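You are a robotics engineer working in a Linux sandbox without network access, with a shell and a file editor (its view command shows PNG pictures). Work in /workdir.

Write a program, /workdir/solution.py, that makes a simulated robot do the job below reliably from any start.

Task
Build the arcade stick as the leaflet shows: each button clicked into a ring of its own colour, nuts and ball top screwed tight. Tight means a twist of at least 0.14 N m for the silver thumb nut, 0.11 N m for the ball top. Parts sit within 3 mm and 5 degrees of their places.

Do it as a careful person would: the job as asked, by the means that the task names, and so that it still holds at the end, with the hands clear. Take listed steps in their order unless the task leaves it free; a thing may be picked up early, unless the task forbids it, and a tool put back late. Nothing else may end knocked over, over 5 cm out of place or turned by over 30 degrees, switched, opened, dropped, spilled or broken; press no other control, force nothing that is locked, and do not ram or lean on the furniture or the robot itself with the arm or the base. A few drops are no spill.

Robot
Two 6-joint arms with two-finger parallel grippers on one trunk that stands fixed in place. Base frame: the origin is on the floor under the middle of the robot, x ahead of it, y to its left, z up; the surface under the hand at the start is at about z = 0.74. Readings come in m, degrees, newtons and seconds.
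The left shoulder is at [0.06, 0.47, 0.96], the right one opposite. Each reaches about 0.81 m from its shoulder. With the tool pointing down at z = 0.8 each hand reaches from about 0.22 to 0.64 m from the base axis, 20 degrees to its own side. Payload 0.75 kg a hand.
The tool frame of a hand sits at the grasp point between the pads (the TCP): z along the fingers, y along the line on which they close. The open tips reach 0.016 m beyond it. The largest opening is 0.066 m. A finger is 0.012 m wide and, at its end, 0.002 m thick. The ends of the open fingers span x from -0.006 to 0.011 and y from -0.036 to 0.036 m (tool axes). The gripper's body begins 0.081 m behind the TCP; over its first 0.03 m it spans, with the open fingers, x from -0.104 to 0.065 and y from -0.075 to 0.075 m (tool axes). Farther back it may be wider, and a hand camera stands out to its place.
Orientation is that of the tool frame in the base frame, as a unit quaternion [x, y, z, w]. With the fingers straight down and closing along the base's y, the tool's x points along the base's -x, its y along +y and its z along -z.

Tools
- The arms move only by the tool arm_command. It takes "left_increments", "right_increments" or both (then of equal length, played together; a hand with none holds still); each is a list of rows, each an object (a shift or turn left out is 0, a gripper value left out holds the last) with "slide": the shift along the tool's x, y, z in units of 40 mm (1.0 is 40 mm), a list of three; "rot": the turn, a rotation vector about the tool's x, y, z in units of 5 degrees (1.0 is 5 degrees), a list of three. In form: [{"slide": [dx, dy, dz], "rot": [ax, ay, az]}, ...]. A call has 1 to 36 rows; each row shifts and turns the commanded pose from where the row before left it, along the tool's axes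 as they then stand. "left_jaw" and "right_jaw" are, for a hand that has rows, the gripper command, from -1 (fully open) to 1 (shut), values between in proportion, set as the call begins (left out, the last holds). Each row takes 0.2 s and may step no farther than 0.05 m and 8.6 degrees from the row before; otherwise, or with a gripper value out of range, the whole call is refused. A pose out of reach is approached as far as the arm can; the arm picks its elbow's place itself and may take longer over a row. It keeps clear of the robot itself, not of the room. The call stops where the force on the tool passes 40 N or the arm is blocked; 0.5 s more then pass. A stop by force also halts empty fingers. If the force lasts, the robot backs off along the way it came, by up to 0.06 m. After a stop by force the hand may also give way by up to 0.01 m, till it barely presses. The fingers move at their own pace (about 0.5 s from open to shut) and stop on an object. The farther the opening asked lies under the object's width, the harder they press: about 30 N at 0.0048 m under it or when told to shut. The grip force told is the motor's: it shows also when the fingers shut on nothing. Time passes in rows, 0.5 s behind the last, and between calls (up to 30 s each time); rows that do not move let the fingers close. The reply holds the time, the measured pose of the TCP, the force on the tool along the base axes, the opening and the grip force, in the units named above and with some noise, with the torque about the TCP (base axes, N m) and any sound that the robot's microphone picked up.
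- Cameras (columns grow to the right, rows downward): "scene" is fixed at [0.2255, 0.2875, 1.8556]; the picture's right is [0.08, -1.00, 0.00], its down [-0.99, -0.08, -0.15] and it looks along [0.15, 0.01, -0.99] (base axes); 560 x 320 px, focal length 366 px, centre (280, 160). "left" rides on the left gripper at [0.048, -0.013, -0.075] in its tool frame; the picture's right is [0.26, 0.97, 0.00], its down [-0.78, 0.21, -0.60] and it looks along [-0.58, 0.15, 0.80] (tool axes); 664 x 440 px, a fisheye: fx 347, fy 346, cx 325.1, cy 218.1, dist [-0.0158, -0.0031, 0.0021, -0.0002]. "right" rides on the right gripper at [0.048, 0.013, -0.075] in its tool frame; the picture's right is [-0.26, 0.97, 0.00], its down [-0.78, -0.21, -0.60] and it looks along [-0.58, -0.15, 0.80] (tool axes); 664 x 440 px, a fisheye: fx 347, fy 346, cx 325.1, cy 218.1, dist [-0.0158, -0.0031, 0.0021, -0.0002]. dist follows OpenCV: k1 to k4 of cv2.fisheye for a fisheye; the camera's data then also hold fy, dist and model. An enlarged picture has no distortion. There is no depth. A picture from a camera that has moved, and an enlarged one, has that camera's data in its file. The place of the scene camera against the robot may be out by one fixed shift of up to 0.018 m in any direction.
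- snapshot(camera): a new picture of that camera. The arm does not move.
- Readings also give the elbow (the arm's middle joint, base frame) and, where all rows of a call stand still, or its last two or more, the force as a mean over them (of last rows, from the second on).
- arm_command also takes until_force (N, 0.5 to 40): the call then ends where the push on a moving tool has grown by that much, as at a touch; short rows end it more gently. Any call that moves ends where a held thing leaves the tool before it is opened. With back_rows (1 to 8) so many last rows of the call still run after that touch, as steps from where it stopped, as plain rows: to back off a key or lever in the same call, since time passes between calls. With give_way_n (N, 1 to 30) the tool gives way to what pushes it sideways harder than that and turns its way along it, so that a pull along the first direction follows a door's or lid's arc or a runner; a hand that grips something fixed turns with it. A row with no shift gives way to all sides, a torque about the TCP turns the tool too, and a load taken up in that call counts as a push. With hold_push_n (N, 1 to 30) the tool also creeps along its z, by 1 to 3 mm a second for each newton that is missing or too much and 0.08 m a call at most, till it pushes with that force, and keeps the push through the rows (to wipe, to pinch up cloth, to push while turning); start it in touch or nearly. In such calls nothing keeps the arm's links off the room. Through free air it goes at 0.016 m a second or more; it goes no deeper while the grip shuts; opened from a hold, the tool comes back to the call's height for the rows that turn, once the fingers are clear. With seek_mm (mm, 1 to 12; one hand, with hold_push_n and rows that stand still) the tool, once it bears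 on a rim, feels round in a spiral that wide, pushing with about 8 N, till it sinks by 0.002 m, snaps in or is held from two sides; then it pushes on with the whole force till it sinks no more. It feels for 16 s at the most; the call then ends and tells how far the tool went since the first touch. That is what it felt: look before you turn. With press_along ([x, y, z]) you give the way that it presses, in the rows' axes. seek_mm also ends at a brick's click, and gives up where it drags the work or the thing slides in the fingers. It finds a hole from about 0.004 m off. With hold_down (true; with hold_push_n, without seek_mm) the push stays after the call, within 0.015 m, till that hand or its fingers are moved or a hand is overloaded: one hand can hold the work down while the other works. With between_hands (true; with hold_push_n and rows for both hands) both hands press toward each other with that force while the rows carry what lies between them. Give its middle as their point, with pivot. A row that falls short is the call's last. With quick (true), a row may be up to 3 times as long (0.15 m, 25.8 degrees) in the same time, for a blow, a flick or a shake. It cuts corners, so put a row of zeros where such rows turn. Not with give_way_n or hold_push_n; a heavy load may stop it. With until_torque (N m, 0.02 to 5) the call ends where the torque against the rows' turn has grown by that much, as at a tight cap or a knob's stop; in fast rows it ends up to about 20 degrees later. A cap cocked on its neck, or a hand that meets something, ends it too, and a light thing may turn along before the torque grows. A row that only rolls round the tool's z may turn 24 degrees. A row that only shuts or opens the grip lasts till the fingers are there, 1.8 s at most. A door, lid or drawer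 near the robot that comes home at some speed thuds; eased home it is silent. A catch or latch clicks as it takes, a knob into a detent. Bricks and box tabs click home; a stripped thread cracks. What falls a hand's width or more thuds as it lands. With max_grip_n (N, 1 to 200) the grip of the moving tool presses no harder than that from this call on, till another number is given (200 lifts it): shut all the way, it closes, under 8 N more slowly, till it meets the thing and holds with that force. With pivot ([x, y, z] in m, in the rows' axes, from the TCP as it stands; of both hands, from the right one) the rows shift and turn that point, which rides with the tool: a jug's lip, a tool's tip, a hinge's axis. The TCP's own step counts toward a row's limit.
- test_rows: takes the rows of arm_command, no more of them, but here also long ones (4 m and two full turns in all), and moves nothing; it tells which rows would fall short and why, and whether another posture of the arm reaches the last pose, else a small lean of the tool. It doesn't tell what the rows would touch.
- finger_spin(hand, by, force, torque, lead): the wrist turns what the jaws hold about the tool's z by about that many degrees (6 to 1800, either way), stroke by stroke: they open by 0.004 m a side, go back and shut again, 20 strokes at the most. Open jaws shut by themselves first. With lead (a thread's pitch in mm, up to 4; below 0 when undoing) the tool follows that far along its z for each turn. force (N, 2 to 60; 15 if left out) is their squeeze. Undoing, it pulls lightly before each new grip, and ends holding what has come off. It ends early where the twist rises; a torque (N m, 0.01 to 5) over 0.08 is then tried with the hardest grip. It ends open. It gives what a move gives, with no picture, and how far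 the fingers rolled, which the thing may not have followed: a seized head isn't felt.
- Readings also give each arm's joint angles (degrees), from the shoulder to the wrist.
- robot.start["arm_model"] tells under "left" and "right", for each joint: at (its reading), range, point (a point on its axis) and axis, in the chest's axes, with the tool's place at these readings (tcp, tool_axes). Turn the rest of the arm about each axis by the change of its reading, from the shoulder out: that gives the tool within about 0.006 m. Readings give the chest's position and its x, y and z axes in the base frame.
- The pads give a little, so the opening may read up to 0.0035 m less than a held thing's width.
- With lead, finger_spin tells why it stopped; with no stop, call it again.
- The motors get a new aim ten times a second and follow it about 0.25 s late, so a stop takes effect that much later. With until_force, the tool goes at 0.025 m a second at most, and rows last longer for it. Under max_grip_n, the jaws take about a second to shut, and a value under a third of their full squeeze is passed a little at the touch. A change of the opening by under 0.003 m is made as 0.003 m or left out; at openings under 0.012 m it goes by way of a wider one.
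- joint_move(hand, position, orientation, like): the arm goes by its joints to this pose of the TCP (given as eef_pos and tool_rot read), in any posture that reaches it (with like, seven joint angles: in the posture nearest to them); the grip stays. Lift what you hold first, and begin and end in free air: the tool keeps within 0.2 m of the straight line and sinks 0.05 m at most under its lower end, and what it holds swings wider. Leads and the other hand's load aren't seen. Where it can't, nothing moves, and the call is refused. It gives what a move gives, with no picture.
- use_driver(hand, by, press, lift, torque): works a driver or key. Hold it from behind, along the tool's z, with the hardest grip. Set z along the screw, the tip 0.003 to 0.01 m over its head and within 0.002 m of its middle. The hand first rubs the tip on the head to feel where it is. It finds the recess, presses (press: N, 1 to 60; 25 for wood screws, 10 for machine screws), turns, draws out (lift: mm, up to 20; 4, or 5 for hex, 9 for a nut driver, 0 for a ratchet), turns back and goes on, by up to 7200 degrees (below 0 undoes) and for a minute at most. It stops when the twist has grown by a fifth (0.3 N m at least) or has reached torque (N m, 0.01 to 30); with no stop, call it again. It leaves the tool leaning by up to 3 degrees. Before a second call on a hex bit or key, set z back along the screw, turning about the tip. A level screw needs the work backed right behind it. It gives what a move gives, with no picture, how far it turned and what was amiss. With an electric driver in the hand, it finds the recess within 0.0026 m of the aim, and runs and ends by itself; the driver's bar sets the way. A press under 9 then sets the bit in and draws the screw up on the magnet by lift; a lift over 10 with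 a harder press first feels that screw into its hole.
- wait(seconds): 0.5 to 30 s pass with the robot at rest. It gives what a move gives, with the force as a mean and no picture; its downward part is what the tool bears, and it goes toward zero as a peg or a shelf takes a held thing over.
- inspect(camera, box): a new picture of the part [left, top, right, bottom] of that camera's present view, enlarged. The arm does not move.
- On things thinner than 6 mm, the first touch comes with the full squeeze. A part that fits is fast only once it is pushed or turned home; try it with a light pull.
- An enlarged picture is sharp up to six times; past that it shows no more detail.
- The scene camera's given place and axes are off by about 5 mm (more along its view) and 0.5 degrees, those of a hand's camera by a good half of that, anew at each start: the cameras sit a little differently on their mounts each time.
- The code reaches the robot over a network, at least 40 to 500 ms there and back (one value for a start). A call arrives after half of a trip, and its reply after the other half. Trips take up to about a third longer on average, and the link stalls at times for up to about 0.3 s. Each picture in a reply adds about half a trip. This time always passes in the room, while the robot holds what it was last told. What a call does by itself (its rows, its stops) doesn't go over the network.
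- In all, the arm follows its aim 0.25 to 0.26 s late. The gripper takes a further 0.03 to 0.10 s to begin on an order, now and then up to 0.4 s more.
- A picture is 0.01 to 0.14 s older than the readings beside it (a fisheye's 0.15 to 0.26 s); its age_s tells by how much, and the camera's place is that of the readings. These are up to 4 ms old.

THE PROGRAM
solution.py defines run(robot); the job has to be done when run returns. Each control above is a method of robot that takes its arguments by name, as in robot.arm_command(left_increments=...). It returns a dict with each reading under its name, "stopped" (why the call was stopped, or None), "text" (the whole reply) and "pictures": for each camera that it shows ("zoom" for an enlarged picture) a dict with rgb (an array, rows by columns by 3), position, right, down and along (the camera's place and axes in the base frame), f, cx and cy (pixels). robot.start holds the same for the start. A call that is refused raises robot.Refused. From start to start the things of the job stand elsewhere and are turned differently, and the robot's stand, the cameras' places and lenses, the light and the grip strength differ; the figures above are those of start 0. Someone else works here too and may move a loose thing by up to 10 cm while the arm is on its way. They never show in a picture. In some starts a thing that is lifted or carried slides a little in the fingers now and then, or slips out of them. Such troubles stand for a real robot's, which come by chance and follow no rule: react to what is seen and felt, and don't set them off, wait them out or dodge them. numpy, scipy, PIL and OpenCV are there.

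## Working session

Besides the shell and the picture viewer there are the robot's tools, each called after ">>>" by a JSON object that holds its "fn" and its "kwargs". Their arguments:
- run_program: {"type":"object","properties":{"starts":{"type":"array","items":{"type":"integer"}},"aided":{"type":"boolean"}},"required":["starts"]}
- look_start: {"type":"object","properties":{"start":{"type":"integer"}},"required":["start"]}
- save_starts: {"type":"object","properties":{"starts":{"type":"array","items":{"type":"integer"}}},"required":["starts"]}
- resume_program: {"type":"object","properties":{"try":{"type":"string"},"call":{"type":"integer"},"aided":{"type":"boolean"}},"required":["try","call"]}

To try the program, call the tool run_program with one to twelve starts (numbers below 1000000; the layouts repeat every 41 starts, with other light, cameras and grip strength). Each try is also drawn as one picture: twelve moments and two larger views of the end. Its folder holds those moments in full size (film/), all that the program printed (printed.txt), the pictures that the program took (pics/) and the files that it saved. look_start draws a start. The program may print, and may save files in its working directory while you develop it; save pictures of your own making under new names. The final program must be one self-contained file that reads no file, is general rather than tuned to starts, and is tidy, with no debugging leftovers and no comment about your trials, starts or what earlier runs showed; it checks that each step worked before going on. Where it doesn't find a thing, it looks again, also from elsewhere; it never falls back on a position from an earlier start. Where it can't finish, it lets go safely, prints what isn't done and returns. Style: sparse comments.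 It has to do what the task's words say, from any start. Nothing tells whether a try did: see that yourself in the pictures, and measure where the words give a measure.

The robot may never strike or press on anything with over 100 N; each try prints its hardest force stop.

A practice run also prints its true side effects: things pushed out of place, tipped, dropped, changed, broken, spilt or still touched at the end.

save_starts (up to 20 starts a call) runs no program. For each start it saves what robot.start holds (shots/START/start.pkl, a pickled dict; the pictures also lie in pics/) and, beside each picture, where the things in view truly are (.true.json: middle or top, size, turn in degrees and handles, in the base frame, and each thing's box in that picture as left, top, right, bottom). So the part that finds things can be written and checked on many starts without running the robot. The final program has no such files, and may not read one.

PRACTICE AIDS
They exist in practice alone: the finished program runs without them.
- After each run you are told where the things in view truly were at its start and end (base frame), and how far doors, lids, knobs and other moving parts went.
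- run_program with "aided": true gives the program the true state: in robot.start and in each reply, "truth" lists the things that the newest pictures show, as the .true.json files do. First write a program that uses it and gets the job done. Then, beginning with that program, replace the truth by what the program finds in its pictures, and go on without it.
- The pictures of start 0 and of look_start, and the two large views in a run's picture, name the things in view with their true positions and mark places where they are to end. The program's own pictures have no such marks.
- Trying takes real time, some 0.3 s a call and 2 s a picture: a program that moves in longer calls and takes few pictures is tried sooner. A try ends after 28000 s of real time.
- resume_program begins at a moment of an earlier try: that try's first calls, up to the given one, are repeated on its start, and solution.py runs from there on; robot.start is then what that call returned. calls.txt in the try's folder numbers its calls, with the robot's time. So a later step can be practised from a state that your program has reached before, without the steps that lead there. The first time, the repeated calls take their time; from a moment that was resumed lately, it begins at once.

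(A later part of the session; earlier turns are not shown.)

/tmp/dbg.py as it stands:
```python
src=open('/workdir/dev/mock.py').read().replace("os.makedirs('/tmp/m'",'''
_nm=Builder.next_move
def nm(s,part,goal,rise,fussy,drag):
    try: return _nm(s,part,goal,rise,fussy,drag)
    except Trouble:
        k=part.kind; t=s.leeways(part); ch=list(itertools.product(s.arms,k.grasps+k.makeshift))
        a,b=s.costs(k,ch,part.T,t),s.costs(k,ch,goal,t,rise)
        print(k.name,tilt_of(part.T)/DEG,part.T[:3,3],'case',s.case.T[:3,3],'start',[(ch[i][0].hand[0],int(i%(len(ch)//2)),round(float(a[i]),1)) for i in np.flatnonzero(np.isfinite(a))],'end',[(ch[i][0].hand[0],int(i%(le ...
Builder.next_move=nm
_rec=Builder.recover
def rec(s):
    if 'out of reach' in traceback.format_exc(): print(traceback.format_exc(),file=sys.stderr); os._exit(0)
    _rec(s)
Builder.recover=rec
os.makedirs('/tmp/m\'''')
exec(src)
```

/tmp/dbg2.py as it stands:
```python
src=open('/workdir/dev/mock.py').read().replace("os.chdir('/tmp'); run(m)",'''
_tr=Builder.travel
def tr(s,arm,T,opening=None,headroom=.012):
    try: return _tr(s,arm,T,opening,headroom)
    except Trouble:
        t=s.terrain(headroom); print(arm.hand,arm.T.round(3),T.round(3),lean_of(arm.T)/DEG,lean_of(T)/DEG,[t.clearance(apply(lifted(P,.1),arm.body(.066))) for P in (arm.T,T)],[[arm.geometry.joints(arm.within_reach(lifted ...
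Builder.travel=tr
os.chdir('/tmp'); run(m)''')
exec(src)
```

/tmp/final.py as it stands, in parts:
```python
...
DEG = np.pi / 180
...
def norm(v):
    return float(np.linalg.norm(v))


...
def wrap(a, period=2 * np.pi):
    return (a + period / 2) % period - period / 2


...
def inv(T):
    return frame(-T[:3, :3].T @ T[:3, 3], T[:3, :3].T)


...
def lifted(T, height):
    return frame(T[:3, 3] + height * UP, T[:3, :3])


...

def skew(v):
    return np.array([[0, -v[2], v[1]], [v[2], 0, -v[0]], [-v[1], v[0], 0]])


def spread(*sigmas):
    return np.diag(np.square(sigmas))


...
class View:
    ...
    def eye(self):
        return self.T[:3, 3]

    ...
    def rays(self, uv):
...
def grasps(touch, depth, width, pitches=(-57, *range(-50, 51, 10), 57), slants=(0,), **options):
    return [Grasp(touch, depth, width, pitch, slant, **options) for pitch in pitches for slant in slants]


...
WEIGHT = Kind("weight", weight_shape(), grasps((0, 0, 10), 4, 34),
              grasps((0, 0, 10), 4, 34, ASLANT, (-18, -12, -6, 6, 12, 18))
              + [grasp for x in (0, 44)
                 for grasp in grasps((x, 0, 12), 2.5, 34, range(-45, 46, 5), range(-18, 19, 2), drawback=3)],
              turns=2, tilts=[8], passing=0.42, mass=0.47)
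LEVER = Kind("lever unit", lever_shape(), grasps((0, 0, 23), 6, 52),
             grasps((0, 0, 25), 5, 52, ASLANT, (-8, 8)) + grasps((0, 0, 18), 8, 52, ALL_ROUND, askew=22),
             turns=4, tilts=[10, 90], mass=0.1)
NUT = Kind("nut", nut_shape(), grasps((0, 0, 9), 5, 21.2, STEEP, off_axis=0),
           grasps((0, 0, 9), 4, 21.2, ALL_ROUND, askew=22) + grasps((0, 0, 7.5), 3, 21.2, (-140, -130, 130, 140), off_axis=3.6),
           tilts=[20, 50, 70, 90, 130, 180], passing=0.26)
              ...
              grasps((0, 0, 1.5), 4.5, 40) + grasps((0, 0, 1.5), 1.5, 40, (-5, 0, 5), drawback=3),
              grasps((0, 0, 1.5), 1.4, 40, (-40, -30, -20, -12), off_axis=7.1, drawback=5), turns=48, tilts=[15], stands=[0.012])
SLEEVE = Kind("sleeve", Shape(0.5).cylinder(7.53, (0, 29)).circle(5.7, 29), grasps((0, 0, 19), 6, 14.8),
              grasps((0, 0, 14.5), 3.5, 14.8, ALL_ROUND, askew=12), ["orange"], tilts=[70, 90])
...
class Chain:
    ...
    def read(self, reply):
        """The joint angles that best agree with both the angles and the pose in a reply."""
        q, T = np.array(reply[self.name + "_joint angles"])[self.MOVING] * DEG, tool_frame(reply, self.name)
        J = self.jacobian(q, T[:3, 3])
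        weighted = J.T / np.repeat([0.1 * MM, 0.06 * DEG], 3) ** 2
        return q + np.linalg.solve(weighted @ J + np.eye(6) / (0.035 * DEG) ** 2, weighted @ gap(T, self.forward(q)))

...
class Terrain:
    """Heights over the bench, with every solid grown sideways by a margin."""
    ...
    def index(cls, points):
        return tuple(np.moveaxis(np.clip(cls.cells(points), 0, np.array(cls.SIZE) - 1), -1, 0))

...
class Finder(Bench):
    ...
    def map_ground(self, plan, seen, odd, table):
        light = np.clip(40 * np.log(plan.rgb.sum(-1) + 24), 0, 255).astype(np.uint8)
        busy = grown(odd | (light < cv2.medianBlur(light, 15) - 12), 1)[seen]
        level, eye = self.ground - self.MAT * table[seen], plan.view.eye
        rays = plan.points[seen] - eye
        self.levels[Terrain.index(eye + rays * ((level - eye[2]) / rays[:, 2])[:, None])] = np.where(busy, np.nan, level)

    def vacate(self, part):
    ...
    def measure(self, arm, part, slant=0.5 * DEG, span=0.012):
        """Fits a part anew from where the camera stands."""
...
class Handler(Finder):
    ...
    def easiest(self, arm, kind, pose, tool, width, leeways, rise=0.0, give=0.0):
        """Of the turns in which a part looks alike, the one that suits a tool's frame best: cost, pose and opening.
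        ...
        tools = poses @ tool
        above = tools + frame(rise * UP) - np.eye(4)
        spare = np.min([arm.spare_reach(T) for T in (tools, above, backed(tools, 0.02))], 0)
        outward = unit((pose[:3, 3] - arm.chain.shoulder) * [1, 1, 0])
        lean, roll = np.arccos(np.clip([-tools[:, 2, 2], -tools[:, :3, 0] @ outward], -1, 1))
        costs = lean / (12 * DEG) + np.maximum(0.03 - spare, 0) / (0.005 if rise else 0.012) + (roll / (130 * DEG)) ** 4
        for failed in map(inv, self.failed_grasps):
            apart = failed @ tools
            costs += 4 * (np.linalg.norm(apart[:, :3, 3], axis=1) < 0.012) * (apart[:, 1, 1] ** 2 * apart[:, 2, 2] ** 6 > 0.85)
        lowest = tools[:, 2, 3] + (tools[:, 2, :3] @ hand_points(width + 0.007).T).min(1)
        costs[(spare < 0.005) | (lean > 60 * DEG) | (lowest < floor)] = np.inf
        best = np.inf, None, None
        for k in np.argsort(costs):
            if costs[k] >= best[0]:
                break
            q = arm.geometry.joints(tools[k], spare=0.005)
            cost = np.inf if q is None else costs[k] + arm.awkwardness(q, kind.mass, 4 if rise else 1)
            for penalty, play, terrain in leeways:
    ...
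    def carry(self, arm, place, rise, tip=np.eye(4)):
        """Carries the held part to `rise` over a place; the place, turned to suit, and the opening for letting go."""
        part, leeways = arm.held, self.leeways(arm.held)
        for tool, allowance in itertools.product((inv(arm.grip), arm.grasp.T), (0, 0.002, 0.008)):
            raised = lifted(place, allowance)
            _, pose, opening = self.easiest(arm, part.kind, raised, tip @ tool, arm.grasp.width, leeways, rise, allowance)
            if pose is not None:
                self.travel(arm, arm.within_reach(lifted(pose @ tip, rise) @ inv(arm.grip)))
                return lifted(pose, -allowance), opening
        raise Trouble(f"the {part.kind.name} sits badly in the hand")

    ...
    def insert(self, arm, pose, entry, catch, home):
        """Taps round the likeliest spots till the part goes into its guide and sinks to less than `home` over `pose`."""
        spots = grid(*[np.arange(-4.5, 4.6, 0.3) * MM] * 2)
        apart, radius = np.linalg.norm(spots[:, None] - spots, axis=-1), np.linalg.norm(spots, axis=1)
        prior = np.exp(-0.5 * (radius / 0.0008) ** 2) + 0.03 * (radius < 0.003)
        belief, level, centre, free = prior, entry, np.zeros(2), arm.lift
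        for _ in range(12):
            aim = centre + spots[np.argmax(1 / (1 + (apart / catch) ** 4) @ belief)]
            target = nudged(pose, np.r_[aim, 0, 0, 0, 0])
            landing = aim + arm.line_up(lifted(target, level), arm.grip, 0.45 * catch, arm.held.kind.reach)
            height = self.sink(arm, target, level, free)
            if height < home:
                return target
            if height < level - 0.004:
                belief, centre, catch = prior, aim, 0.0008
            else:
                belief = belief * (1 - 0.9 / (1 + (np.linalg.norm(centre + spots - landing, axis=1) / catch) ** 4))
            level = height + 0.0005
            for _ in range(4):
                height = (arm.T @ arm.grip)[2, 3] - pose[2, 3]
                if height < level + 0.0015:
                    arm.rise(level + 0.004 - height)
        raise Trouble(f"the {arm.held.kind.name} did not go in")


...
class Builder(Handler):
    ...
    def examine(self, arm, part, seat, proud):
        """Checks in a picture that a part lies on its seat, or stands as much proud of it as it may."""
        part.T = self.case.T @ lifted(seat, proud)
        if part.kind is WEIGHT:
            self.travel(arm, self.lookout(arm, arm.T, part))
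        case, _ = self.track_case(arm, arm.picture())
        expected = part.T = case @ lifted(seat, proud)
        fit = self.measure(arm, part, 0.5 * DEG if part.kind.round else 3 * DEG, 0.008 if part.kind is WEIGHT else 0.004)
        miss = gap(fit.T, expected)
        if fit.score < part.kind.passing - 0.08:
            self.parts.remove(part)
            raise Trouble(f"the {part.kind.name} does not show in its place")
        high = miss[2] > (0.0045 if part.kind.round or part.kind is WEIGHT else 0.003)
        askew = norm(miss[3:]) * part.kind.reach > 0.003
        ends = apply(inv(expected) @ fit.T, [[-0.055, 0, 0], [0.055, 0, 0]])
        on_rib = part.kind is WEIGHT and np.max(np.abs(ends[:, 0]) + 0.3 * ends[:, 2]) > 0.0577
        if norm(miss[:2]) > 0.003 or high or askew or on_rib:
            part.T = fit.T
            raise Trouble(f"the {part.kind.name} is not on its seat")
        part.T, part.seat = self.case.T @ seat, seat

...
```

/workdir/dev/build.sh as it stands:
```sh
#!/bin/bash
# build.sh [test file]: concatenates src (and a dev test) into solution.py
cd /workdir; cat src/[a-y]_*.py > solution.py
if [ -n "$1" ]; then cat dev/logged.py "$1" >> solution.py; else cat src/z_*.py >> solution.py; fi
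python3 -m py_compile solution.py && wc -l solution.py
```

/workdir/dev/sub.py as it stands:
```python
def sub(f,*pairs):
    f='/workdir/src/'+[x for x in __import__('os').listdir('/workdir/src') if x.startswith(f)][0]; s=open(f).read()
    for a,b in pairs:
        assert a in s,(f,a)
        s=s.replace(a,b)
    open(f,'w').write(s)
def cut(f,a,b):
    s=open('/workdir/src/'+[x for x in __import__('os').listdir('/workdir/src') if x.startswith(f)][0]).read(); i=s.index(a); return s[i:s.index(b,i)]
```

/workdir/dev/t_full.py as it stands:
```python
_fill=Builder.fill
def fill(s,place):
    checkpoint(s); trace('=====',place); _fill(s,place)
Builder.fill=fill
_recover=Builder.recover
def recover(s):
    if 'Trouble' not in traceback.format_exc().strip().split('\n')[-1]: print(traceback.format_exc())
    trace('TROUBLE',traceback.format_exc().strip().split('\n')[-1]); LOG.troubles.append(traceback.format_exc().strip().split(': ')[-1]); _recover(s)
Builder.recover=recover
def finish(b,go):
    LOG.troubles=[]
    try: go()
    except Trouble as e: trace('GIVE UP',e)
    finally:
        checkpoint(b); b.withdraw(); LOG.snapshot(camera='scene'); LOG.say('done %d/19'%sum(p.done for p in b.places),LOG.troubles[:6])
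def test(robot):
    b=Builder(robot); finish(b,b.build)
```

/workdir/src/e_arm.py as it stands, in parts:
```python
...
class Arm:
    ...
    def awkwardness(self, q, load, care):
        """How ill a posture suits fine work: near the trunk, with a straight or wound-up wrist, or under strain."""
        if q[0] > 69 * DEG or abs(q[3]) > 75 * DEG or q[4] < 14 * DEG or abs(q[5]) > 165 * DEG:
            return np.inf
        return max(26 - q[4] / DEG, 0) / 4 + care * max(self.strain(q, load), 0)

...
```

```bash
cd /workdir; cat src/b_view.py; grep -c "wrap(" src/*.py | tr '\n' ' '; grep -n "skew\|on_level\|wrap(" dev/mock.py dev/logged.py dev/t_full.py dev/state.py /tmp/dbg.py | cut -c1-100
```

```text
# ---------------------------------------------------------------- pictures and model fits

HUES = {"red": 0, "orange": -42, "yellow": -80, "green": -155, "blue": 130}
GREY_ON_MAT = np.array([0.2, -0.11])


def tint(rgb):
    """The logarithms of red and of blue over green, which shadows hardly change."""
    logs = np.log(rgb + 8.0)
    return logs[..., ::2] - logs[..., 1:2]


def colour_name(tints):
    """The colour of a patch, from its tints against the mat's; None for black, grey and white."""
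    tints = tints - GREY_ON_MAT
    vivid = tints[np.linalg.norm(tints, axis=1) > 0.42]
    if len(vivid) > 0.3 * len(tints):
        red, blue = np.median(vivid, 0)
        return min(HUES, key=lambda name: abs(wrap(np.arctan2(blue, red) - HUES[name] * DEG)))


class View:
    """A picture, its lens, the camera's place T and the solids that may block its sight."""

    def __init__(self, picture, T, blockers=()):
        self.rgb = np.asarray(picture["rgb"])
        self.T = T
        self.blockers = list(blockers)
        self.size = np.array(self.rgb.shape[1::-1])
        self.focal = np.array([picture["f"], picture.get("fy", picture["f"])], float)
        self.centre = np.array([picture["cx"], picture["cy"]], float) - 0.5
        self.dist = np.asarray(picture["dist"], float) if picture.get("model") == "fisheye" else None
        self.blurs = {}

    @property
    def eye(self):
        return self.T[:3, 3]

    def warp(self, angle):
        return angle * np.polyval(np.r_[self.dist[::-1], 1.0], angle * angle)

    def project(self, P):
        q = (np.asarray(P, float) - self.eye) @ self.T[:3, :3]
        if self.dist is None:
            return self.centre + self.focal * q[..., :2] / np.maximum(q[..., 2:], 1e-4)
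        r = np.hypot(q[..., 0], q[..., 1]) + 1e-12
        return self.centre + self.focal * q[..., :2] * (self.warp(np.arctan2(r, q[..., 2])) / r)[..., None]

    def rays(self, uv):
        xy = (np.asarray(uv, float) - self.centre) / self.focal
        depth = np.ones(xy.shape[:-1])
        if self.dist is not None:
            r = np.linalg.norm(xy, axis=-1) + 1e-12
            angle = r
            for _ in range(3):
                angle = angle + r - self.warp(angle)
            depth = r / np.tan(angle)
        return unit(np.concatenate([xy, depth[..., None]], -1)) @ self.T[:3, :3].T

    def on_level(self, uv, z):
        rays = self.rays(uv)
        return self.eye + rays * ((z - self.eye[2]) / np.minimum(rays[..., 2:], -1e-3))

    def scale(self, point):
        """Pixels per metre at a point."""
        return self.focal[0] / norm(point - self.eye)

    def box_round(self, point, size):
        half = np.clip(size / 2 * self.scale(point), 12, self.size[1] / 2 - 1)
        middle = np.clip(self.project(point), half, self.size - 1 - half)
        return np.round(np.r_[middle - half, middle + half]).astype(int).tolist()

    def inside(self, uv, margin=3):
        ok = np.all((uv > margin) & (uv < self.size - 1 - margin), -1)
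        if self.dist is not None:
            ok &= np.linalg.norm(uv - self.size / 2, axis=-1) < 0.53 * self.size[0]
        return ok

    def sees(self, P):
        ok = self.inside(self.project(P))
        for shape, T in self.blockers:
            back = inv(T)
            ok[ok] = ~shape.hides(apply(back, self.eye), apply(back, P[ok]))
        return ok

    def sample(self, uv, blur=1.0):
        blur = 2 ** (round(2 * np.log2(max(blur, 0.7))) / 2)
        if blur not in self.blurs:
            self.blurs[blur] = cv2.GaussianBlur(self.rgb.astype(np.float32), (0, 0), blur)
        flat = np.asarray(uv, np.float32).reshape(-1, 2)
        rows = np.resize(flat, (len(flat) // 512 + 1, 512, 2))
        out = cv2.remap(self.blurs[blur], rows, None, cv2.INTER_LINEAR, borderMode=cv2.BORDER_REPLICATE)
        return out.reshape(-1, 3)[:len(flat)].reshape(np.shape(uv)[:-1] + (3,))

    def edges_across(self, uv, normal, reach, polarity, keep=3):
        """Offsets along each normal to the strongest edges within reach, and their contrasts."""
        step = max(1.0, reach / 8)
        count = int(np.ceil(reach / step)) + 2
        along = normal[:, ::-1] * [1, -1]
        taps = (uv[:, None, None] + normal[:, None, None] * (np.arange(-count, count + 1) * step)[:, None, None]
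                + along[:, None, None] * (np.arange(-2, 3) * 1.3 * step)[:, None])
        colour = np.sqrt(self.sample(taps, 0.9 * step) + 6)
        across = (colour[:, 2:] - colour[:, :-2]).mean(2)
        sideways = (colour[:, 1:-1, 3:] - colour[:, 1:-1, :2]).mean(2) * 2 / 3.9
        strength = np.linalg.norm(across, axis=-1)
        mid, before, after = strength[:, 1:-1], strength[:, :-2], strength[:, 2:]
        contrast = mid - 1.5 * np.linalg.norm(sideways, axis=-1)[:, 1:-1]
        wrong_way = polarity[:, None] * across.sum(-1)[:, 1:-1] > 0
        contrast[(mid < before) | (mid <= after) | wrong_way] = 0
        fine = 0.5 * (before - after) / np.minimum(before - 2 * mid + after, -1e-6)
        offsets = (np.arange(2 - count, count - 1) + np.clip(fine, -0.5, 0.5)) * step
        best = np.argsort(-contrast, 1)[:, :keep]
        return np.take_along_axis(offsets, best, 1), np.maximum(np.take_along_axis(contrast, best, 1), 0)


class Hull:
    """A convex solid, from its corners in mm."""

    def __init__(self, corners):
        self.corners = np.asarray(corners, float) * MM
        planes = np.unique(ConvexHull(self.corners).equations.round(7), axis=0)
        self.normals, self.offsets = planes[:, :3], planes[:, 3]

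    def hides(self, eye, P, skin):
        start = P @ self.normals.T + self.offsets + skin
        rate = (eye - P) @ self.normals.T
        t = -start / np.where(np.abs(rate) < 1e-12, 1e-12, rate)
        enter = np.where(rate < 0, t, 0).max(1, initial=0)
        return enter < np.where(rate < 0, 1, t).min(1, initial=1)


class Shape:
    """Edges and solids of a rigid thing, given in mm in its own axes.

    Every edge sample has a direction to the outside and a polarity: 1 where the inside is known
    to be the brighter side, -1 where it is the darker one, else 0. A rounded rim shows only where it is part of
    the outline; its samples also tell whether it is a top (1) or a bottom (-1)."""

    def __init__(self, pitch=2.0, skin=0.15):
        self.pitch, self.skin = pitch, skin * MM
        self.solids, self.rounds, self.balls = [], [], []
        self.grooves = np.zeros((0, 10))
        self.samples = np.zeros((0, 11))

    def add(self, points, tangents, outward, polarity, rounded=0):
        block = np.zeros((len(points), 11))
        block[:, :3], block[:, 3:6], block[:, 6:9], block[:, 9:] = points * MM, tangents, outward, (polarity, rounded)
        self.samples = np.vstack([self.samples, block])
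        return self

    def line(self, a, b, outward=(0, 0, 0), polarity=0):
        a, b = np.array(a, float), np.array(b, float)
        count = max(1, round(norm(b - a) / self.pitch))
        return self.add(a + np.outer((np.arange(count) + 0.5) / count, b - a), unit(b - a), outward, polarity)

    def rect(self, x, y, z, polarity=0):
        for side, out in enumerate((-1, 1)):
            self.line((x[side], y[0], z), (x[side], y[1], z), (out, 0, 0), polarity)
            self.line((x[0], y[side], z), (x[1], y[side], z), (0, out, 0), polarity)
        return self

    def block(self, x, y, z):
        self.solids.append(Hull(grid(x, y, z)))
        return self

    def box(self, x, y, z, foot=True):
        for a, b in itertools.product(x, y):
            self.line((a, b, z[0]), (a, b, z[1]))
        if foot:
            self.rect(x, y, z[0])
        return self.rect(x, y, z[1]).block(x, y, z)

    def circle(self, radius, z, at=(0, 0), polarity=0, rounded=0):
        out = ring(max(12, round(2 * np.pi * radius / self.pitch)))
        return self.add(out * radius + (*at, z), np.cross(UP, out), out, polarity, rounded)

    def cylinder(self, radius, z, at=(0, 0), rims=(0, 1), rounded=False):
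        self.solids.append(Hull(np.vstack([ring(24) * radius + (*at, h) for h in z])))
        self.rounds.append((radius * MM, np.array(z) * MM, np.array([*at, 0]) * MM))
        for end in rims:
            self.circle(radius, z[end], at, rounded=rounded * (2 * end - 1))
        return self

    def knurl(self, radius, z, count):
        """Grooves along a cylinder, which show where they face the eye."""
        self.grooves = np.array([[*(out * radius + h * UP) * MM, *UP, *out, 0]
                                 for out in ring(count) for h in np.linspace(*z, 10)])
        return self

    def ball(self, radius, z):
        self.balls.append((radius * MM, z * MM * UP))
        self.solids.append(Hull(np.vstack([(ring(12) * np.cos(a) + np.sin(a) * UP) * radius + z * UP
                                           for a in np.linspace(-1.4, 1.4, 7)])))
        return self

    def hides(self, eye, P):
        hidden = np.zeros(len(P), bool)
        for solid in self.solids:
            hidden |= solid.hides(eye, P, self.skin)
        return hidden

    def outline(self, eye):
        """The edge samples that an eye at this place can see."""
        sight, rounded = eye - self.samples[:, :3], self.samples[:, 10]
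        rim = (rounded * sight[:, 2] > 0) != (np.sum(sight * self.samples[:, 6:9], 1) > 0)
        facing = np.sum(unit(eye - self.grooves[:, :3]) * self.grooves[:, 6:9], 1) > 0.7
        parts = [self.samples[rim | (rounded == 0), :10], self.grooves[facing]]
        for radius, z, at in self.rounds:
            flat = (eye - at) * [1, 1, 0]
            count = max(2, round((z[1] - z[0]) / MM / self.pitch))
            share = (np.arange(count) + 0.5) / count
            cosine = radius / max(norm(flat), 1e-6)
            for side in (-1, 1) if abs(cosine) < 0.9 else ():
                out = rot_z(side * np.arccos(cosine)) @ unit(flat)
                points = at + out * radius + np.outer(z[0] + share * (z[1] - z[0]), UP)
                parts.append(np.c_[points, np.tile([*UP, *out, 0], (count, 1))])
        for radius, at in self.balls:
            towards, sine = unit(eye - at), radius / norm(eye - at)
            out = ring(round(2 * np.pi * radius / MM / self.pitch)) @ swing(UP, towards).T
            points = at + radius * (sine * towards + np.sqrt(1 - sine ** 2) * out)
            parts.append(np.c_[points, np.cross(towards, out), out, np.zeros(len(out))])
        samples = np.vstack(parts)
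        samples = samples[~self.hides(eye, samples[:, :3])]
        if not len(self.grooves):
            return samples
        cells = np.round(unit(samples[:, :3] - eye) @ swing(UP, -unit(eye))[:, :2] * norm(eye) / (self.pitch * MM))
        return samples[np.unique(cells @ [1, 4096], return_index=True)[1]]


class Fit:
    """A shape's fitted place, what the picture told about it, and the share of its edges found."""

    def __init__(self, T, information=None, score=0.0, count=0):
        self.T, self.score, self.count = T, score, count
        self.information = np.zeros((6, 6)) if information is None else information


def visible_edges(view, shape, T):
    samples = shape.outline(apply(inv(T), view.eye))
    samples = samples[view.sees(apply(T, samples[:, :3]))]
    P = apply(T, samples[:, :3])
    uv = view.project(P)
    tangent = view.project(P + 1e-4 * samples[:, 3:6] @ T[:3, :3].T) - uv
    normal = unit(tangent[:, ::-1] * [1, -1])
    outward = np.sum((view.project(P + 1e-4 * samples[:, 6:9] @ T[:3, :3].T) - uv) * normal, 1)
    return samples[:, :3], uv, normal, samples[:, 9] * np.sign(outward)


def apart_in(view, shape, T, other):
    """How far apart a shape's edges show in two poses, in metres at its distance."""
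    points, uv, normal, _ = visible_edges(view, shape, T)
    moves = np.abs(np.sum((view.project(apply(other, points)) - uv) * normal, 1))
    return np.percentile(np.r_[moves, 0], 90) / view.scale(T[:3, 3])


def fit_shape(view, shape, T, covariance, reach, prior=None):
    """Moves a shape from T onto the picture's edges, searching `reach` metres to either side."""
    prior = T if prior is None else prior
    stiffness = np.linalg.inv(covariance)
    scale = view.scale(T[:3, 3])
    noise = max(0.6, 0.12 * MM * scale)
    reach, finest = reach * scale, 4 * noise
    reaches = [max(reach * 0.6 ** k, finest) for k in range(max(0, int(np.log(reach / finest) / 0.51)) + 3)]
    for reach in reaches:
        points, uv, normal, polarity = visible_edges(view, shape, T)
        if len(points) < 8:
            return Fit(T)
        offsets, contrast = view.edges_across(uv, normal, reach, polarity)
        trust = np.clip((contrast - 0.06) / 0.35, 0, 1) * (0.5 + 0.5 * contrast / (contrast.max(1, keepdims=True) + 1e-6))
        rows = np.arange(len(points))
        for width in (0.6 * reach, 0.4 * reach, 0.3 * reach):
            P = apply(T, points)
            now = view.project(P)
            misses = offsets - np.sum((now - uv) * normal, 1)[:, None]
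            weights = trust / (1 + (misses / width) ** 2) ** 2
            pick = weights.argmax(1)
            miss, weight = misses[rows, pick], weights[rows, pick]
            slope = np.stack([np.sum((view.project(P + 1e-5 * e) - now) * normal, 1) for e in np.eye(3)], 1) / 1e-5
            J = np.c_[slope, np.cross(P - T[:3, 3], slope)]
            weighted = J.T * weight / (width ** 2 * max(1.0, len(points) / 60))
            information = weighted @ J
            T = nudged(T, np.linalg.solve(information + stiffness, weighted @ miss - stiffness @ gap(T, prior)))
    return Fit(T, information, float(weight.mean()), len(points))


def best_fit(view, shape, starts, covariance, reach, good=0.7, tries=8):
    """The best fit from any of the starts, shaken out of near misses along its least certain directions."""
    def merit(fit):
        return fit.score * np.sqrt(fit.count)

    best, prior = max(((fit_shape(view, shape, T, covariance, reach), T) for T in starts), key=lambda f: merit(f[0]))
    random, points = np.random.default_rng(0), shape.samples[::7, :3]
    for _ in range(tries if len(points) else 0):
        if best.score > good or not best.count:
            break
        step = np.linalg.cholesky(np.linalg.inv(best.information + np.linalg.inv(covariance))) @ random.normal(size=6)
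        moves = view.project(apply(nudged(best.T, step), points)) - view.project(apply(best.T, points))
        size = np.sqrt(np.mean(moves ** 2) * 2) / view.scale(best.T[:3, 3])
        shaken = nudged(best.T, step * min(reach, 0.004) * 0.75 / size)
        best = max(best, fit_shape(view, shape, shaken, covariance, min(reach, 0.004), prior), key=merit)
    return best


class Plan:
    """A picture laid flat on the level of a point, `half` metres to each side, for template searches."""

    def __init__(self, view, middle, half, grain):
        self.view, self.grain = view, grain
        self.shape = tuple(2 * np.ceil(np.broadcast_to(half, 2) / grain).astype(int) + 1)
        self.origin = middle - np.r_[np.array(self.shape) // 2 * grain, 0]
        self.points = self.origin + grain * np.stack([*np.indices(self.shape), np.zeros(self.shape)], -1)
        self.rgb = view.sample(view.project(self.points), 0.5 * grain * view.scale(middle))
        coarse = self.points[::3, ::3]
        seen = view.sees(coarse.reshape(-1, 3)).reshape(coarse.shape[:2]).astype(np.uint8)
        self.seen = cv2.erode(cv2.resize(seen, self.shape[::-1], interpolation=cv2.INTER_NEAREST), np.ones((5, 5))) > 0
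        self.responses = None

    def flatten(self, P):
        """Where points seem to lie on the level."""
        rays = P - self.view.eye
        return self.view.eye + rays * (self.origin[2] - self.view.eye[2]) / np.minimum(rays[:, 2:], -0.01)

    def silhouette(self, shape, T):
        mask = np.zeros(self.shape, np.uint8)
        for solid in shape.solids:
            cells = (self.flatten(apply(T, solid.corners)) - self.origin)[:, 1::-1] / self.grain
            cv2.fillConvexPoly(mask, cv2.convexHull(np.round(cells).astype(np.int32)), 1)
        return mask > 0

    def edge_responses(self):
        if self.responses is None:
            dx, dy = np.gradient(cv2.GaussianBlur(np.sqrt(self.rgb + 6), (0, 0), 0.8), axis=(0, 1))
            across = np.array([np.linalg.norm(dx * c + dy * s, axis=-1) for c, s, _ in ring(16)[:8]], np.float32)
            strength = np.clip((2 * across - 2.5 * np.roll(across, 4, 0) - 0.08) / 0.5, 0, 1)
            strength = np.array([cv2.GaussianBlur(cv2.dilate(s, np.ones((3, 3))), (0, 0), 0.8) for s in strength])
            self.responses = (strength - 0.5 * strength.mean(0)) * self.seen
        return self.responses

    def match(self, shape, T):
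        """For each cell, how well the edges of a shape that is turned like T and stands there agree."""
        samples = shape.outline(apply(inv(T), self.view.eye))
        samples = samples[::len(samples) // 250 + 1]
        a, b = (self.flatten(apply(T, samples[:, :3] + d * samples[:, 3:6])) for d in (0, 1e-4))
        bins = np.round(np.arctan2(b[:, 0] - a[:, 0], a[:, 1] - b[:, 1]) * 8 / np.pi).astype(int) % 8
        cells = np.round((a - T[:3, 3])[:, :2] / self.grain).astype(int)
        responses, total = self.edge_responses(), np.zeros(self.shape, np.float32)
        rows, columns = self.shape
        for k, (i, j) in zip(bins.tolist(), np.clip(cells, (-rows, -columns), self.shape).tolist()):
            total[max(-i, 0):rows - max(i, 0), max(-j, 0):columns - max(j, 0)] += (
                responses[k, max(i, 0):rows + min(i, 0), max(j, 0):columns + min(j, 0)])
        return total / len(cells)

    def best_places(self, shape, poses, span, count=3):
        """The best few of the poses, each shifted on the level by up to `span`."""
        found = []
        for T in poses:
            score = self.match(shape, T)
            score[np.linalg.norm(self.points[..., :2] - T[:2, 3], axis=-1) > span] = 0
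            peaks = np.argwhere((score >= cv2.dilate(score, np.ones((7, 7)))) & (score > 0.6 * score.max()))
            found += [(score[i, j], frame([*self.points[i, j, :2], T[2, 3]], T[:3, :3])) for i, j in peaks]
        return [T for _, T in sorted(found, key=lambda item: -item[0])[:count]]
src/a_geom.py:1 src/b_view.py:1 src/c_models.py:0 src/d_kin.py:0 src/e_arm.py:0 src/f_bench.py:0 src/g_find.py:0 src/h_handle.py:0 src/i_build.py:0 src/z_main.py:0 
```

```bash
cd /workdir; cat > /tmp/ed.py <<'E'
exec(open('/workdir/dev/sub.py').read())
sub('a_',(cut('a_','def skew','def spread'),''))
sub('b_',(cut('b_','    def on_level','    def scale'),''),
('''        trust = np.clip((contrast - 0.06) / 0.35, 0, 1) * (0.5 + 0.5 * contrast / (contrast.max(1, keepdims=True) + 1e-6))
''','''        strongest = contrast.max(1, keepdims=True) + 1e-6
        trust = np.clip((contrast - 0.06) / 0.35, 0, 1) * (0.5 + 0.5 * contrast / strongest)
'''))
sub('c_',('''askew=22) + grasps((0, 0, 7.5), 3, 21.2, (-140''','''askew=22)
           + grasps((0, 0, 7.5), 3, 21.2, (-140'''),
('''off_axis=7.1, drawback=5), turns=48''','''off_axis=7.1, drawback=5),
              turns=48'''))
sub('g_',('''        self.levels[Terrain.index(eye + rays * ((level - eye[2]) / rays[:, 2])[:, None])] = np.where(busy, np.nan, level)
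''','''        cells = Terrain.index(eye + rays * ((level - eye[2]) / rays[:, 2])[:, None])
        self.levels[cells] = np.where(busy, np.nan, level)
'''))
sub('h_',('''            costs += 4 * (np.linalg.norm(apart[:, :3, 3], axis=1) < 0.012) * (apart[:, 1, 1] ** 2 * apart[:, 2, 2] ** 6 > 0.85)
''','''            aligned = apart[:, 1, 1] ** 2 * apart[:, 2, 2] ** 6 > 0.85
            costs += 4 * aligned * (np.linalg.norm(apart[:, :3, 3], axis=1) < 0.012)
'''),
('''        for tool, allowance in itertools.product((inv(arm.grip), arm.grasp.T), (0, 0.002, 0.008)):
            raised = lifted(place, allowance)
            _, pose, opening = self.easiest(arm, part.kind, raised, tip @ tool, arm.grasp.width, leeways, rise, allowance)
''','''        for tool, give in itertools.product((inv(arm.grip), arm.grasp.T), (0, 0.002, 0.008)):
            raised = lifted(place, give)
            _, pose, opening = self.easiest(arm, part.kind, raised, tip @ tool, arm.grasp.width, leeways, rise, give)
'''),('lifted(pose, -allowance)','lifted(pose, -give)'),
('Taps round the likeliest spots till the part goes into its guide and sinks to less than `home` over `pose`.','Taps round the likeliest spots till the part enters its guide and sinks to less than `home` over `pose`.'))
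sub('i_',('''        fit = self.measure(arm, part, 0.5 * DEG if part.kind.round else 3 * DEG, 0.008 if part.kind is WEIGHT else 0.004)
''','''        fit = self.measure(arm, part, (0.5 if part.kind.round else 3) * DEG, 0.008 if part.kind is WEIGHT else 0.004)
'''))
E
python3 /tmp/ed.py; python3 dev/final.py /tmp/final.py; dev/build.sh dev/t_full.py; for n in 1 18; do timeout 280 python3 /tmp/dbg.py $n 2>&1 | tail -2 | cut -c1-200; done; rm -rf /tmp/src_031; cp -r src /tmp/src_031; df -h /workdir | tail -1
```

```text
2289 lines; long: []
named once: ['__str__', 'run']
2381 solution.py
done 19/19 []
real 35 s, sim 1163 s
ball top 0.0 [0.6492 0.0366 0.7469] case [0.4904 0.2777 0.7488] start [] end [('l', 0, 4.9), ('l', 1, 4.3), ('l', 2, 3.4), ('l', 3, 2.5), ('l', 4, 1.7), ('l', 5, 0.8), ('l', 6, 0.0), ('l', 7, 0.8), ('
/dev/vda        252G  9.5G   72G  12% /
```

```bash
cd /workdir; cat /tmp/dbg.py | cut -c1-220; timeout 280 python3 /tmp/dbg.py 18 2>&1 | tail -8 | cut -c1-260; cat dev/mock.py | cut -c1-200 | head -70
```

```text
src=open('/workdir/dev/mock.py').read().replace("os.makedirs('/tmp/m'",'''
_nm=Builder.next_move
def nm(s,part,goal,rise,fussy,drag):
    try: return _nm(s,part,goal,rise,fussy,drag)
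    except Trouble:
        k=part.kind; t=s.leeways(part); ch=list(itertools.product(s.arms,k.grasps+k.makeshift))
        a,b=s.costs(k,ch,part.T,t),s.costs(k,ch,goal,t,rise)
        print(k.name,tilt_of(part.T)/DEG,part.T[:3,3],'case',s.case.T[:3,3],'start',[(ch[i][0].hand[0],int(i%(len(ch)//2)),round(float(a[i]),1)) for i in np.flatnonzero(np.isfinite(a))],'end',[(ch[i][0].hand[0],int(i%(le
Builder.next_move=nm
_rec=Builder.recover
def rec(s):
    if 'out of reach' in traceback.format_exc(): print(traceback.format_exc(),file=sys.stderr); os._exit(0)
    _rec(s)
Builder.recover=rec
os.makedirs('/tmp/m\'''')
exec(src)
ball top 0.0 [0.6492 0.0366 0.7469] case [0.4904 0.2777 0.7488] start [] end [('l', 0, 4.9), ('l', 1, 4.3), ('l', 2, 3.4), ('l', 3, 2.5), ('l', 4, 1.7), ('l', 5, 0.8), ('l', 6, 0.0), ('l', 7, 0.8), ('l', 8, 1.7), ('l', 9, 2.5), ('l', 10, 3.4), ('l', 11, 4.3), 
"""Kinematic stand-in for the robot with blind fits, to catch slips in the code before a real try."""
import sys,pickle,numpy as np,os
from scipy.spatial.transform import Rotation
exec(compile(open('/workdir/solution.py').read(),'solution.py','exec'))
class Mock:
    Refused=RuntimeError
    def __init__(s,n):
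        s.start=pickle.load(open(f'/workdir/runs/011_start{n}/start.pkl','rb')); s.T={h:tool_frame(s.start,h) for h in HANDS}; s.M={h:inv(s.T[h])@camera_frame(s.start['pictures'][h]) for h in HANDS}; 
    def reply(s):
        r={k:v for k,v in s.start.items() if k not in('pictures','arm_model')}; r.update(stopped=None,text='',time=s.t)
        for h in HANDS: r[h+'_eef_pos']=s.T[h][:3,3].tolist(); r[h+'_tool_rot']=Rotation.from_matrix(s.T[h][:3,:3]).as_quat().tolist(); r[h+'_gripper_width']=s.w[h]; r[h+'_joint angles']=np.insert(Cha
        return r
    def arm_command(s,**k):
        s.t+=.6
        for h in HANDS:
            if h+'_jaw' in k: s.w[h]=(1-k[h+'_jaw'])*.033 or WIDTH[0]
            for w in k.get(h+'_increments',[]): s.T[h]=s.T[h]@frame(np.array(w.get('slide',[0,0,0]))*.04,rot(np.array(w.get('rot',[0,0,0]))*5*DEG)); s.t+=.2
        return s.reply()
    def snapshot(s,camera,key=None):
        p=dict(s.start['pictures'][camera])
        if camera in HANDS: C=s.T[camera]@s.M[camera]; p.update(position=C[:3,3],right=C[:3,0],down=C[:3,1],along=C[:3,2])
        return {'pictures':{key or camera:p},'text':''}
    def inspect(s,camera,box): return s.snapshot(camera,'zoom')
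    def __getattr__(s,n): return lambda **k: s.reply()
m=Mock(int(sys.argv[1])); WIDTH=[.02]
PC=np.array([t['centre'] for t in m.start['truth'] if t['name']=='button panel'][0])+[.035,-.3,-.022]
def fit_shape(view,shape,T,cov,reach,prior=None): return Fit(T,np.diag([1e8]*3+[1e6]*3),.9,300)
def best_fit(view,shape,starts,*a): return fit_shape(view,shape,starts[0],0,0)
Plan.best_places=lambda s,shape,poses,span,count=3:[frame(PC) if shape is CASE else poses[len(poses)//2]]
if "Handler" in globals(): _take=Handler.take
def take(s,arm,part,g): WIDTH[0]=g.width-.001; return _take(s,arm,part,g)
if "Handler" in globals(): Handler.take=take
if "Handler" in globals(): Handler.sink=lambda s,arm,pose,level,free:(arm.go(pose@inv(arm.grip)),0.)[1]
Arm.LOAD_FRICTION=Arm.LOAD_FRICTION*0; Arm.FRICTION=Arm.FRICTION*1e-3; Arm.DROOP=Arm.DROOP*0
rng=np.random.default_rng(1)
def survey(s,enough,near,distance):
    if not s.parts:
        s.parts=true_parts(m.start['truth'],s.site[:3,3]-PC); s.levels[:]=s.ground-.008; cx,cy=np.meshgrid(np.arange(-.15,.18,.001),np.arange(-.44,.44,.001)); s.levels[Terrain.index(s.site[:3,3]+np.st
        for p in s.parts:
            if p.tilt>10: p.T=p.kind.resting(np.r_[p.middle[:2],s.ground-.008],rot_z(1.)@rot_y(p.tilt*DEG))
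        for k,c in ((BUTTON,'blue'),(BUTTON,'blue'),(BUTTON,'green'),(BUTTON,'green'),(BUTTON,'red'),(BUTTON,'red'),(BUTTON,'yellow'),(BALL,'red'),(SLEEVE,None),(NUT,None),(WASHER,None)):
            if len(s.loose(k,c))<min(COUNTS[k],2) or k is NUT and len(s.loose(k))<4: s.parts.append(Part(k,frame(next(p for p in (apply(s.site,[rng.uniform(-.14,.17),rng.uniform(-.43,-.17),-.002]) for
Finder.survey=survey; Finder.notice=lambda s,arm,sure=None:None
def rings(s):
    for p,c in zip(s.places[8:16],'red red yellow yellow green green blue blue'.split()): p.colour=c
Builder.read_rings=rings
_st=Builder.stroke
def stroke(s,arm,place,end): return _st(s,arm,place,end) or place.turned>1800*DEG
Builder.stroke=stroke
_sc=Builder.screw
def screw(s,place): WIDTH[0]=place.kind.grasps[0].width-.001; _sc(s,place)
Builder.screw=screw
_r=Mock.reply
Mock.reply=lambda s:dict(_r(s),heard='snap' if s.w['left']<.0125 or s.w['right']<.0125 else '')
checkpoint=lambda *a:None
os.makedirs('/tmp/m'+sys.argv[1],exist_ok=True); os.chdir('/tmp/m'+sys.argv[1]); run(m)
```

```bash
cd /workdir; sed "s/        print(k.name,tilt_of/        print([(o.kind.name,o.middle.round(3)) for o in s.loose()],len(s.easels))\n        for arm,g in ch:\n            tools=k.alike(part.T)@g.T; sp=np.min([arm.spare_reach(T) for T in (tools,backed(tools,.02))],0); Q=[(arm.geometry.joints(T,spare=.005),t[-1][2].clearance(apply(T,hand_points(.04)))) for T,x in zip(tools,sp) if x>.005]\n            if Q: print(arm.hand,round(lean_of(tools[0])\/DEG),[(None if q is None else (q\/DEG).round().astype(int).tolist(),round(c*1e3)) for q,c in Q][:5])\n        print(k.name,tilt_of/" /tmp/dbg.py > /tmp/dbg2.py; timeout 280 python3 /tmp/dbg2.py 18 2>&1 | tail -12 | cut -c1-260; tail -12 /tmp/m18/log.txt | cut -c1-260
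```

```text
ball top 0.0 [0.6492 0.0366 0.7469] case [0.4904 0.2777 0.7488] start [] end [('l', 0, 4.9), ('l', 1, 4.3), ('l', 2, 3.4), ('l', 3, 2.5), ('l', 4, 1.7), ('l', 5, 0.8), ('l', 6, 0.0), ('l', 7, 0.8), ('l', 8, 1.7), ('l', 9, 2.5), ('l', 10, 3.4), ('l', 11, 4.3), 
 936 1104s grip sleeve 0.90/300 [0. 0. 0. 0. 0. 0.] pic936
 936 1104s track left 0.90/300 [0. 0. 0. 0. 0. 0.] pic936
 937 1105s tap [-0. -0.] [-0.2245  0.0641]
 943 1112s track left 0.90/300 [0. 0. 0. 0. 0. 0.] pic943
 944 1112s measure sleeve 0.90/300 [0. 0. 0. 0. 0. 0.] pic944
 944 1112s ===== the ball top at (0, 78) mm in the case
[] 1
left 57 [(None, -18), ([34, 67, 52, 65, 11, -71], 12), ([38, 66, 53, -61, 8, 65], 12), (None, 37)]
left 50 [(None, 18), (None, 18), (None, 32), (None, 36)]
left 40 [(None, -39), (None, -16)]
left 50 [(None, -46), (None, -63), (None, -46), (None, 23)]
left 57 [(None, -67), ([34, 67, 53, 68, 10, 106], -67), ([38, 66, 54, -65, 8, -111], -67), (None, 7)]
```

```bash
cd /workdir; cat > /tmp/ed.py <<'E'
exec(open('/workdir/dev/sub.py').read())
sub('e_',('q[4] < 14 * DEG','q[4] < 6 * DEG'),('return max(26 - q[4] / DEG, 0) / 4 +','return (max(26 - q[4] / DEG, 0) / 6) ** 2 +'))
E
python3 /tmp/ed.py; dev/build.sh dev/t_full.py; for n in 18 14; do timeout 280 python3 /tmp/dbg.py $n 2>&1 | tail -2 | cut -c1-200; grep "route washer\|route ball" /tmp/m$n/log.txt | cut -c1-130; done; rm -rf /tmp/src_031; cp -r src /tmp/src_031
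```

```text
2381 solution.py
done 19/19 []
real 35 s, sim 1262 s
 881 1038s route washer left [  0. -30.   0.] [0.62  0.078 0.758] [0.49  0.356 0.809] 5.745
 944 1112s route ball top left [  0. -57.   0.] [0.649 0.037 0.747] [0.431 0.04  0.747] relay 49 22.6
 960 1135s route ball top left [0. 0. 0.] [0.431 0.04  0.747] [0.49  0.356 0.843] 1.127e-06
done 19/19 []
real 43 s, sim 1334 s
 904 1077s route washer right [  0. -10.   0.] [ 0.571 -0.121  0.758] [0.261 0.034 0.738] relay 49 11.34
 923 1101s route washer left [0. 0. 0.] [0.261 0.034 0.738] [0.442 0.157 0.808] 6
 988 1180s route ball top right [0. 0. 0.] [ 0.532 -0.278  0.746] [0.261 0.034 0.738] relay 49 3
1005 1206s route ball top left [0. 0. 0.] [0.261 0.034 0.738] [0.442 0.157 0.842] 1.609e-05
```

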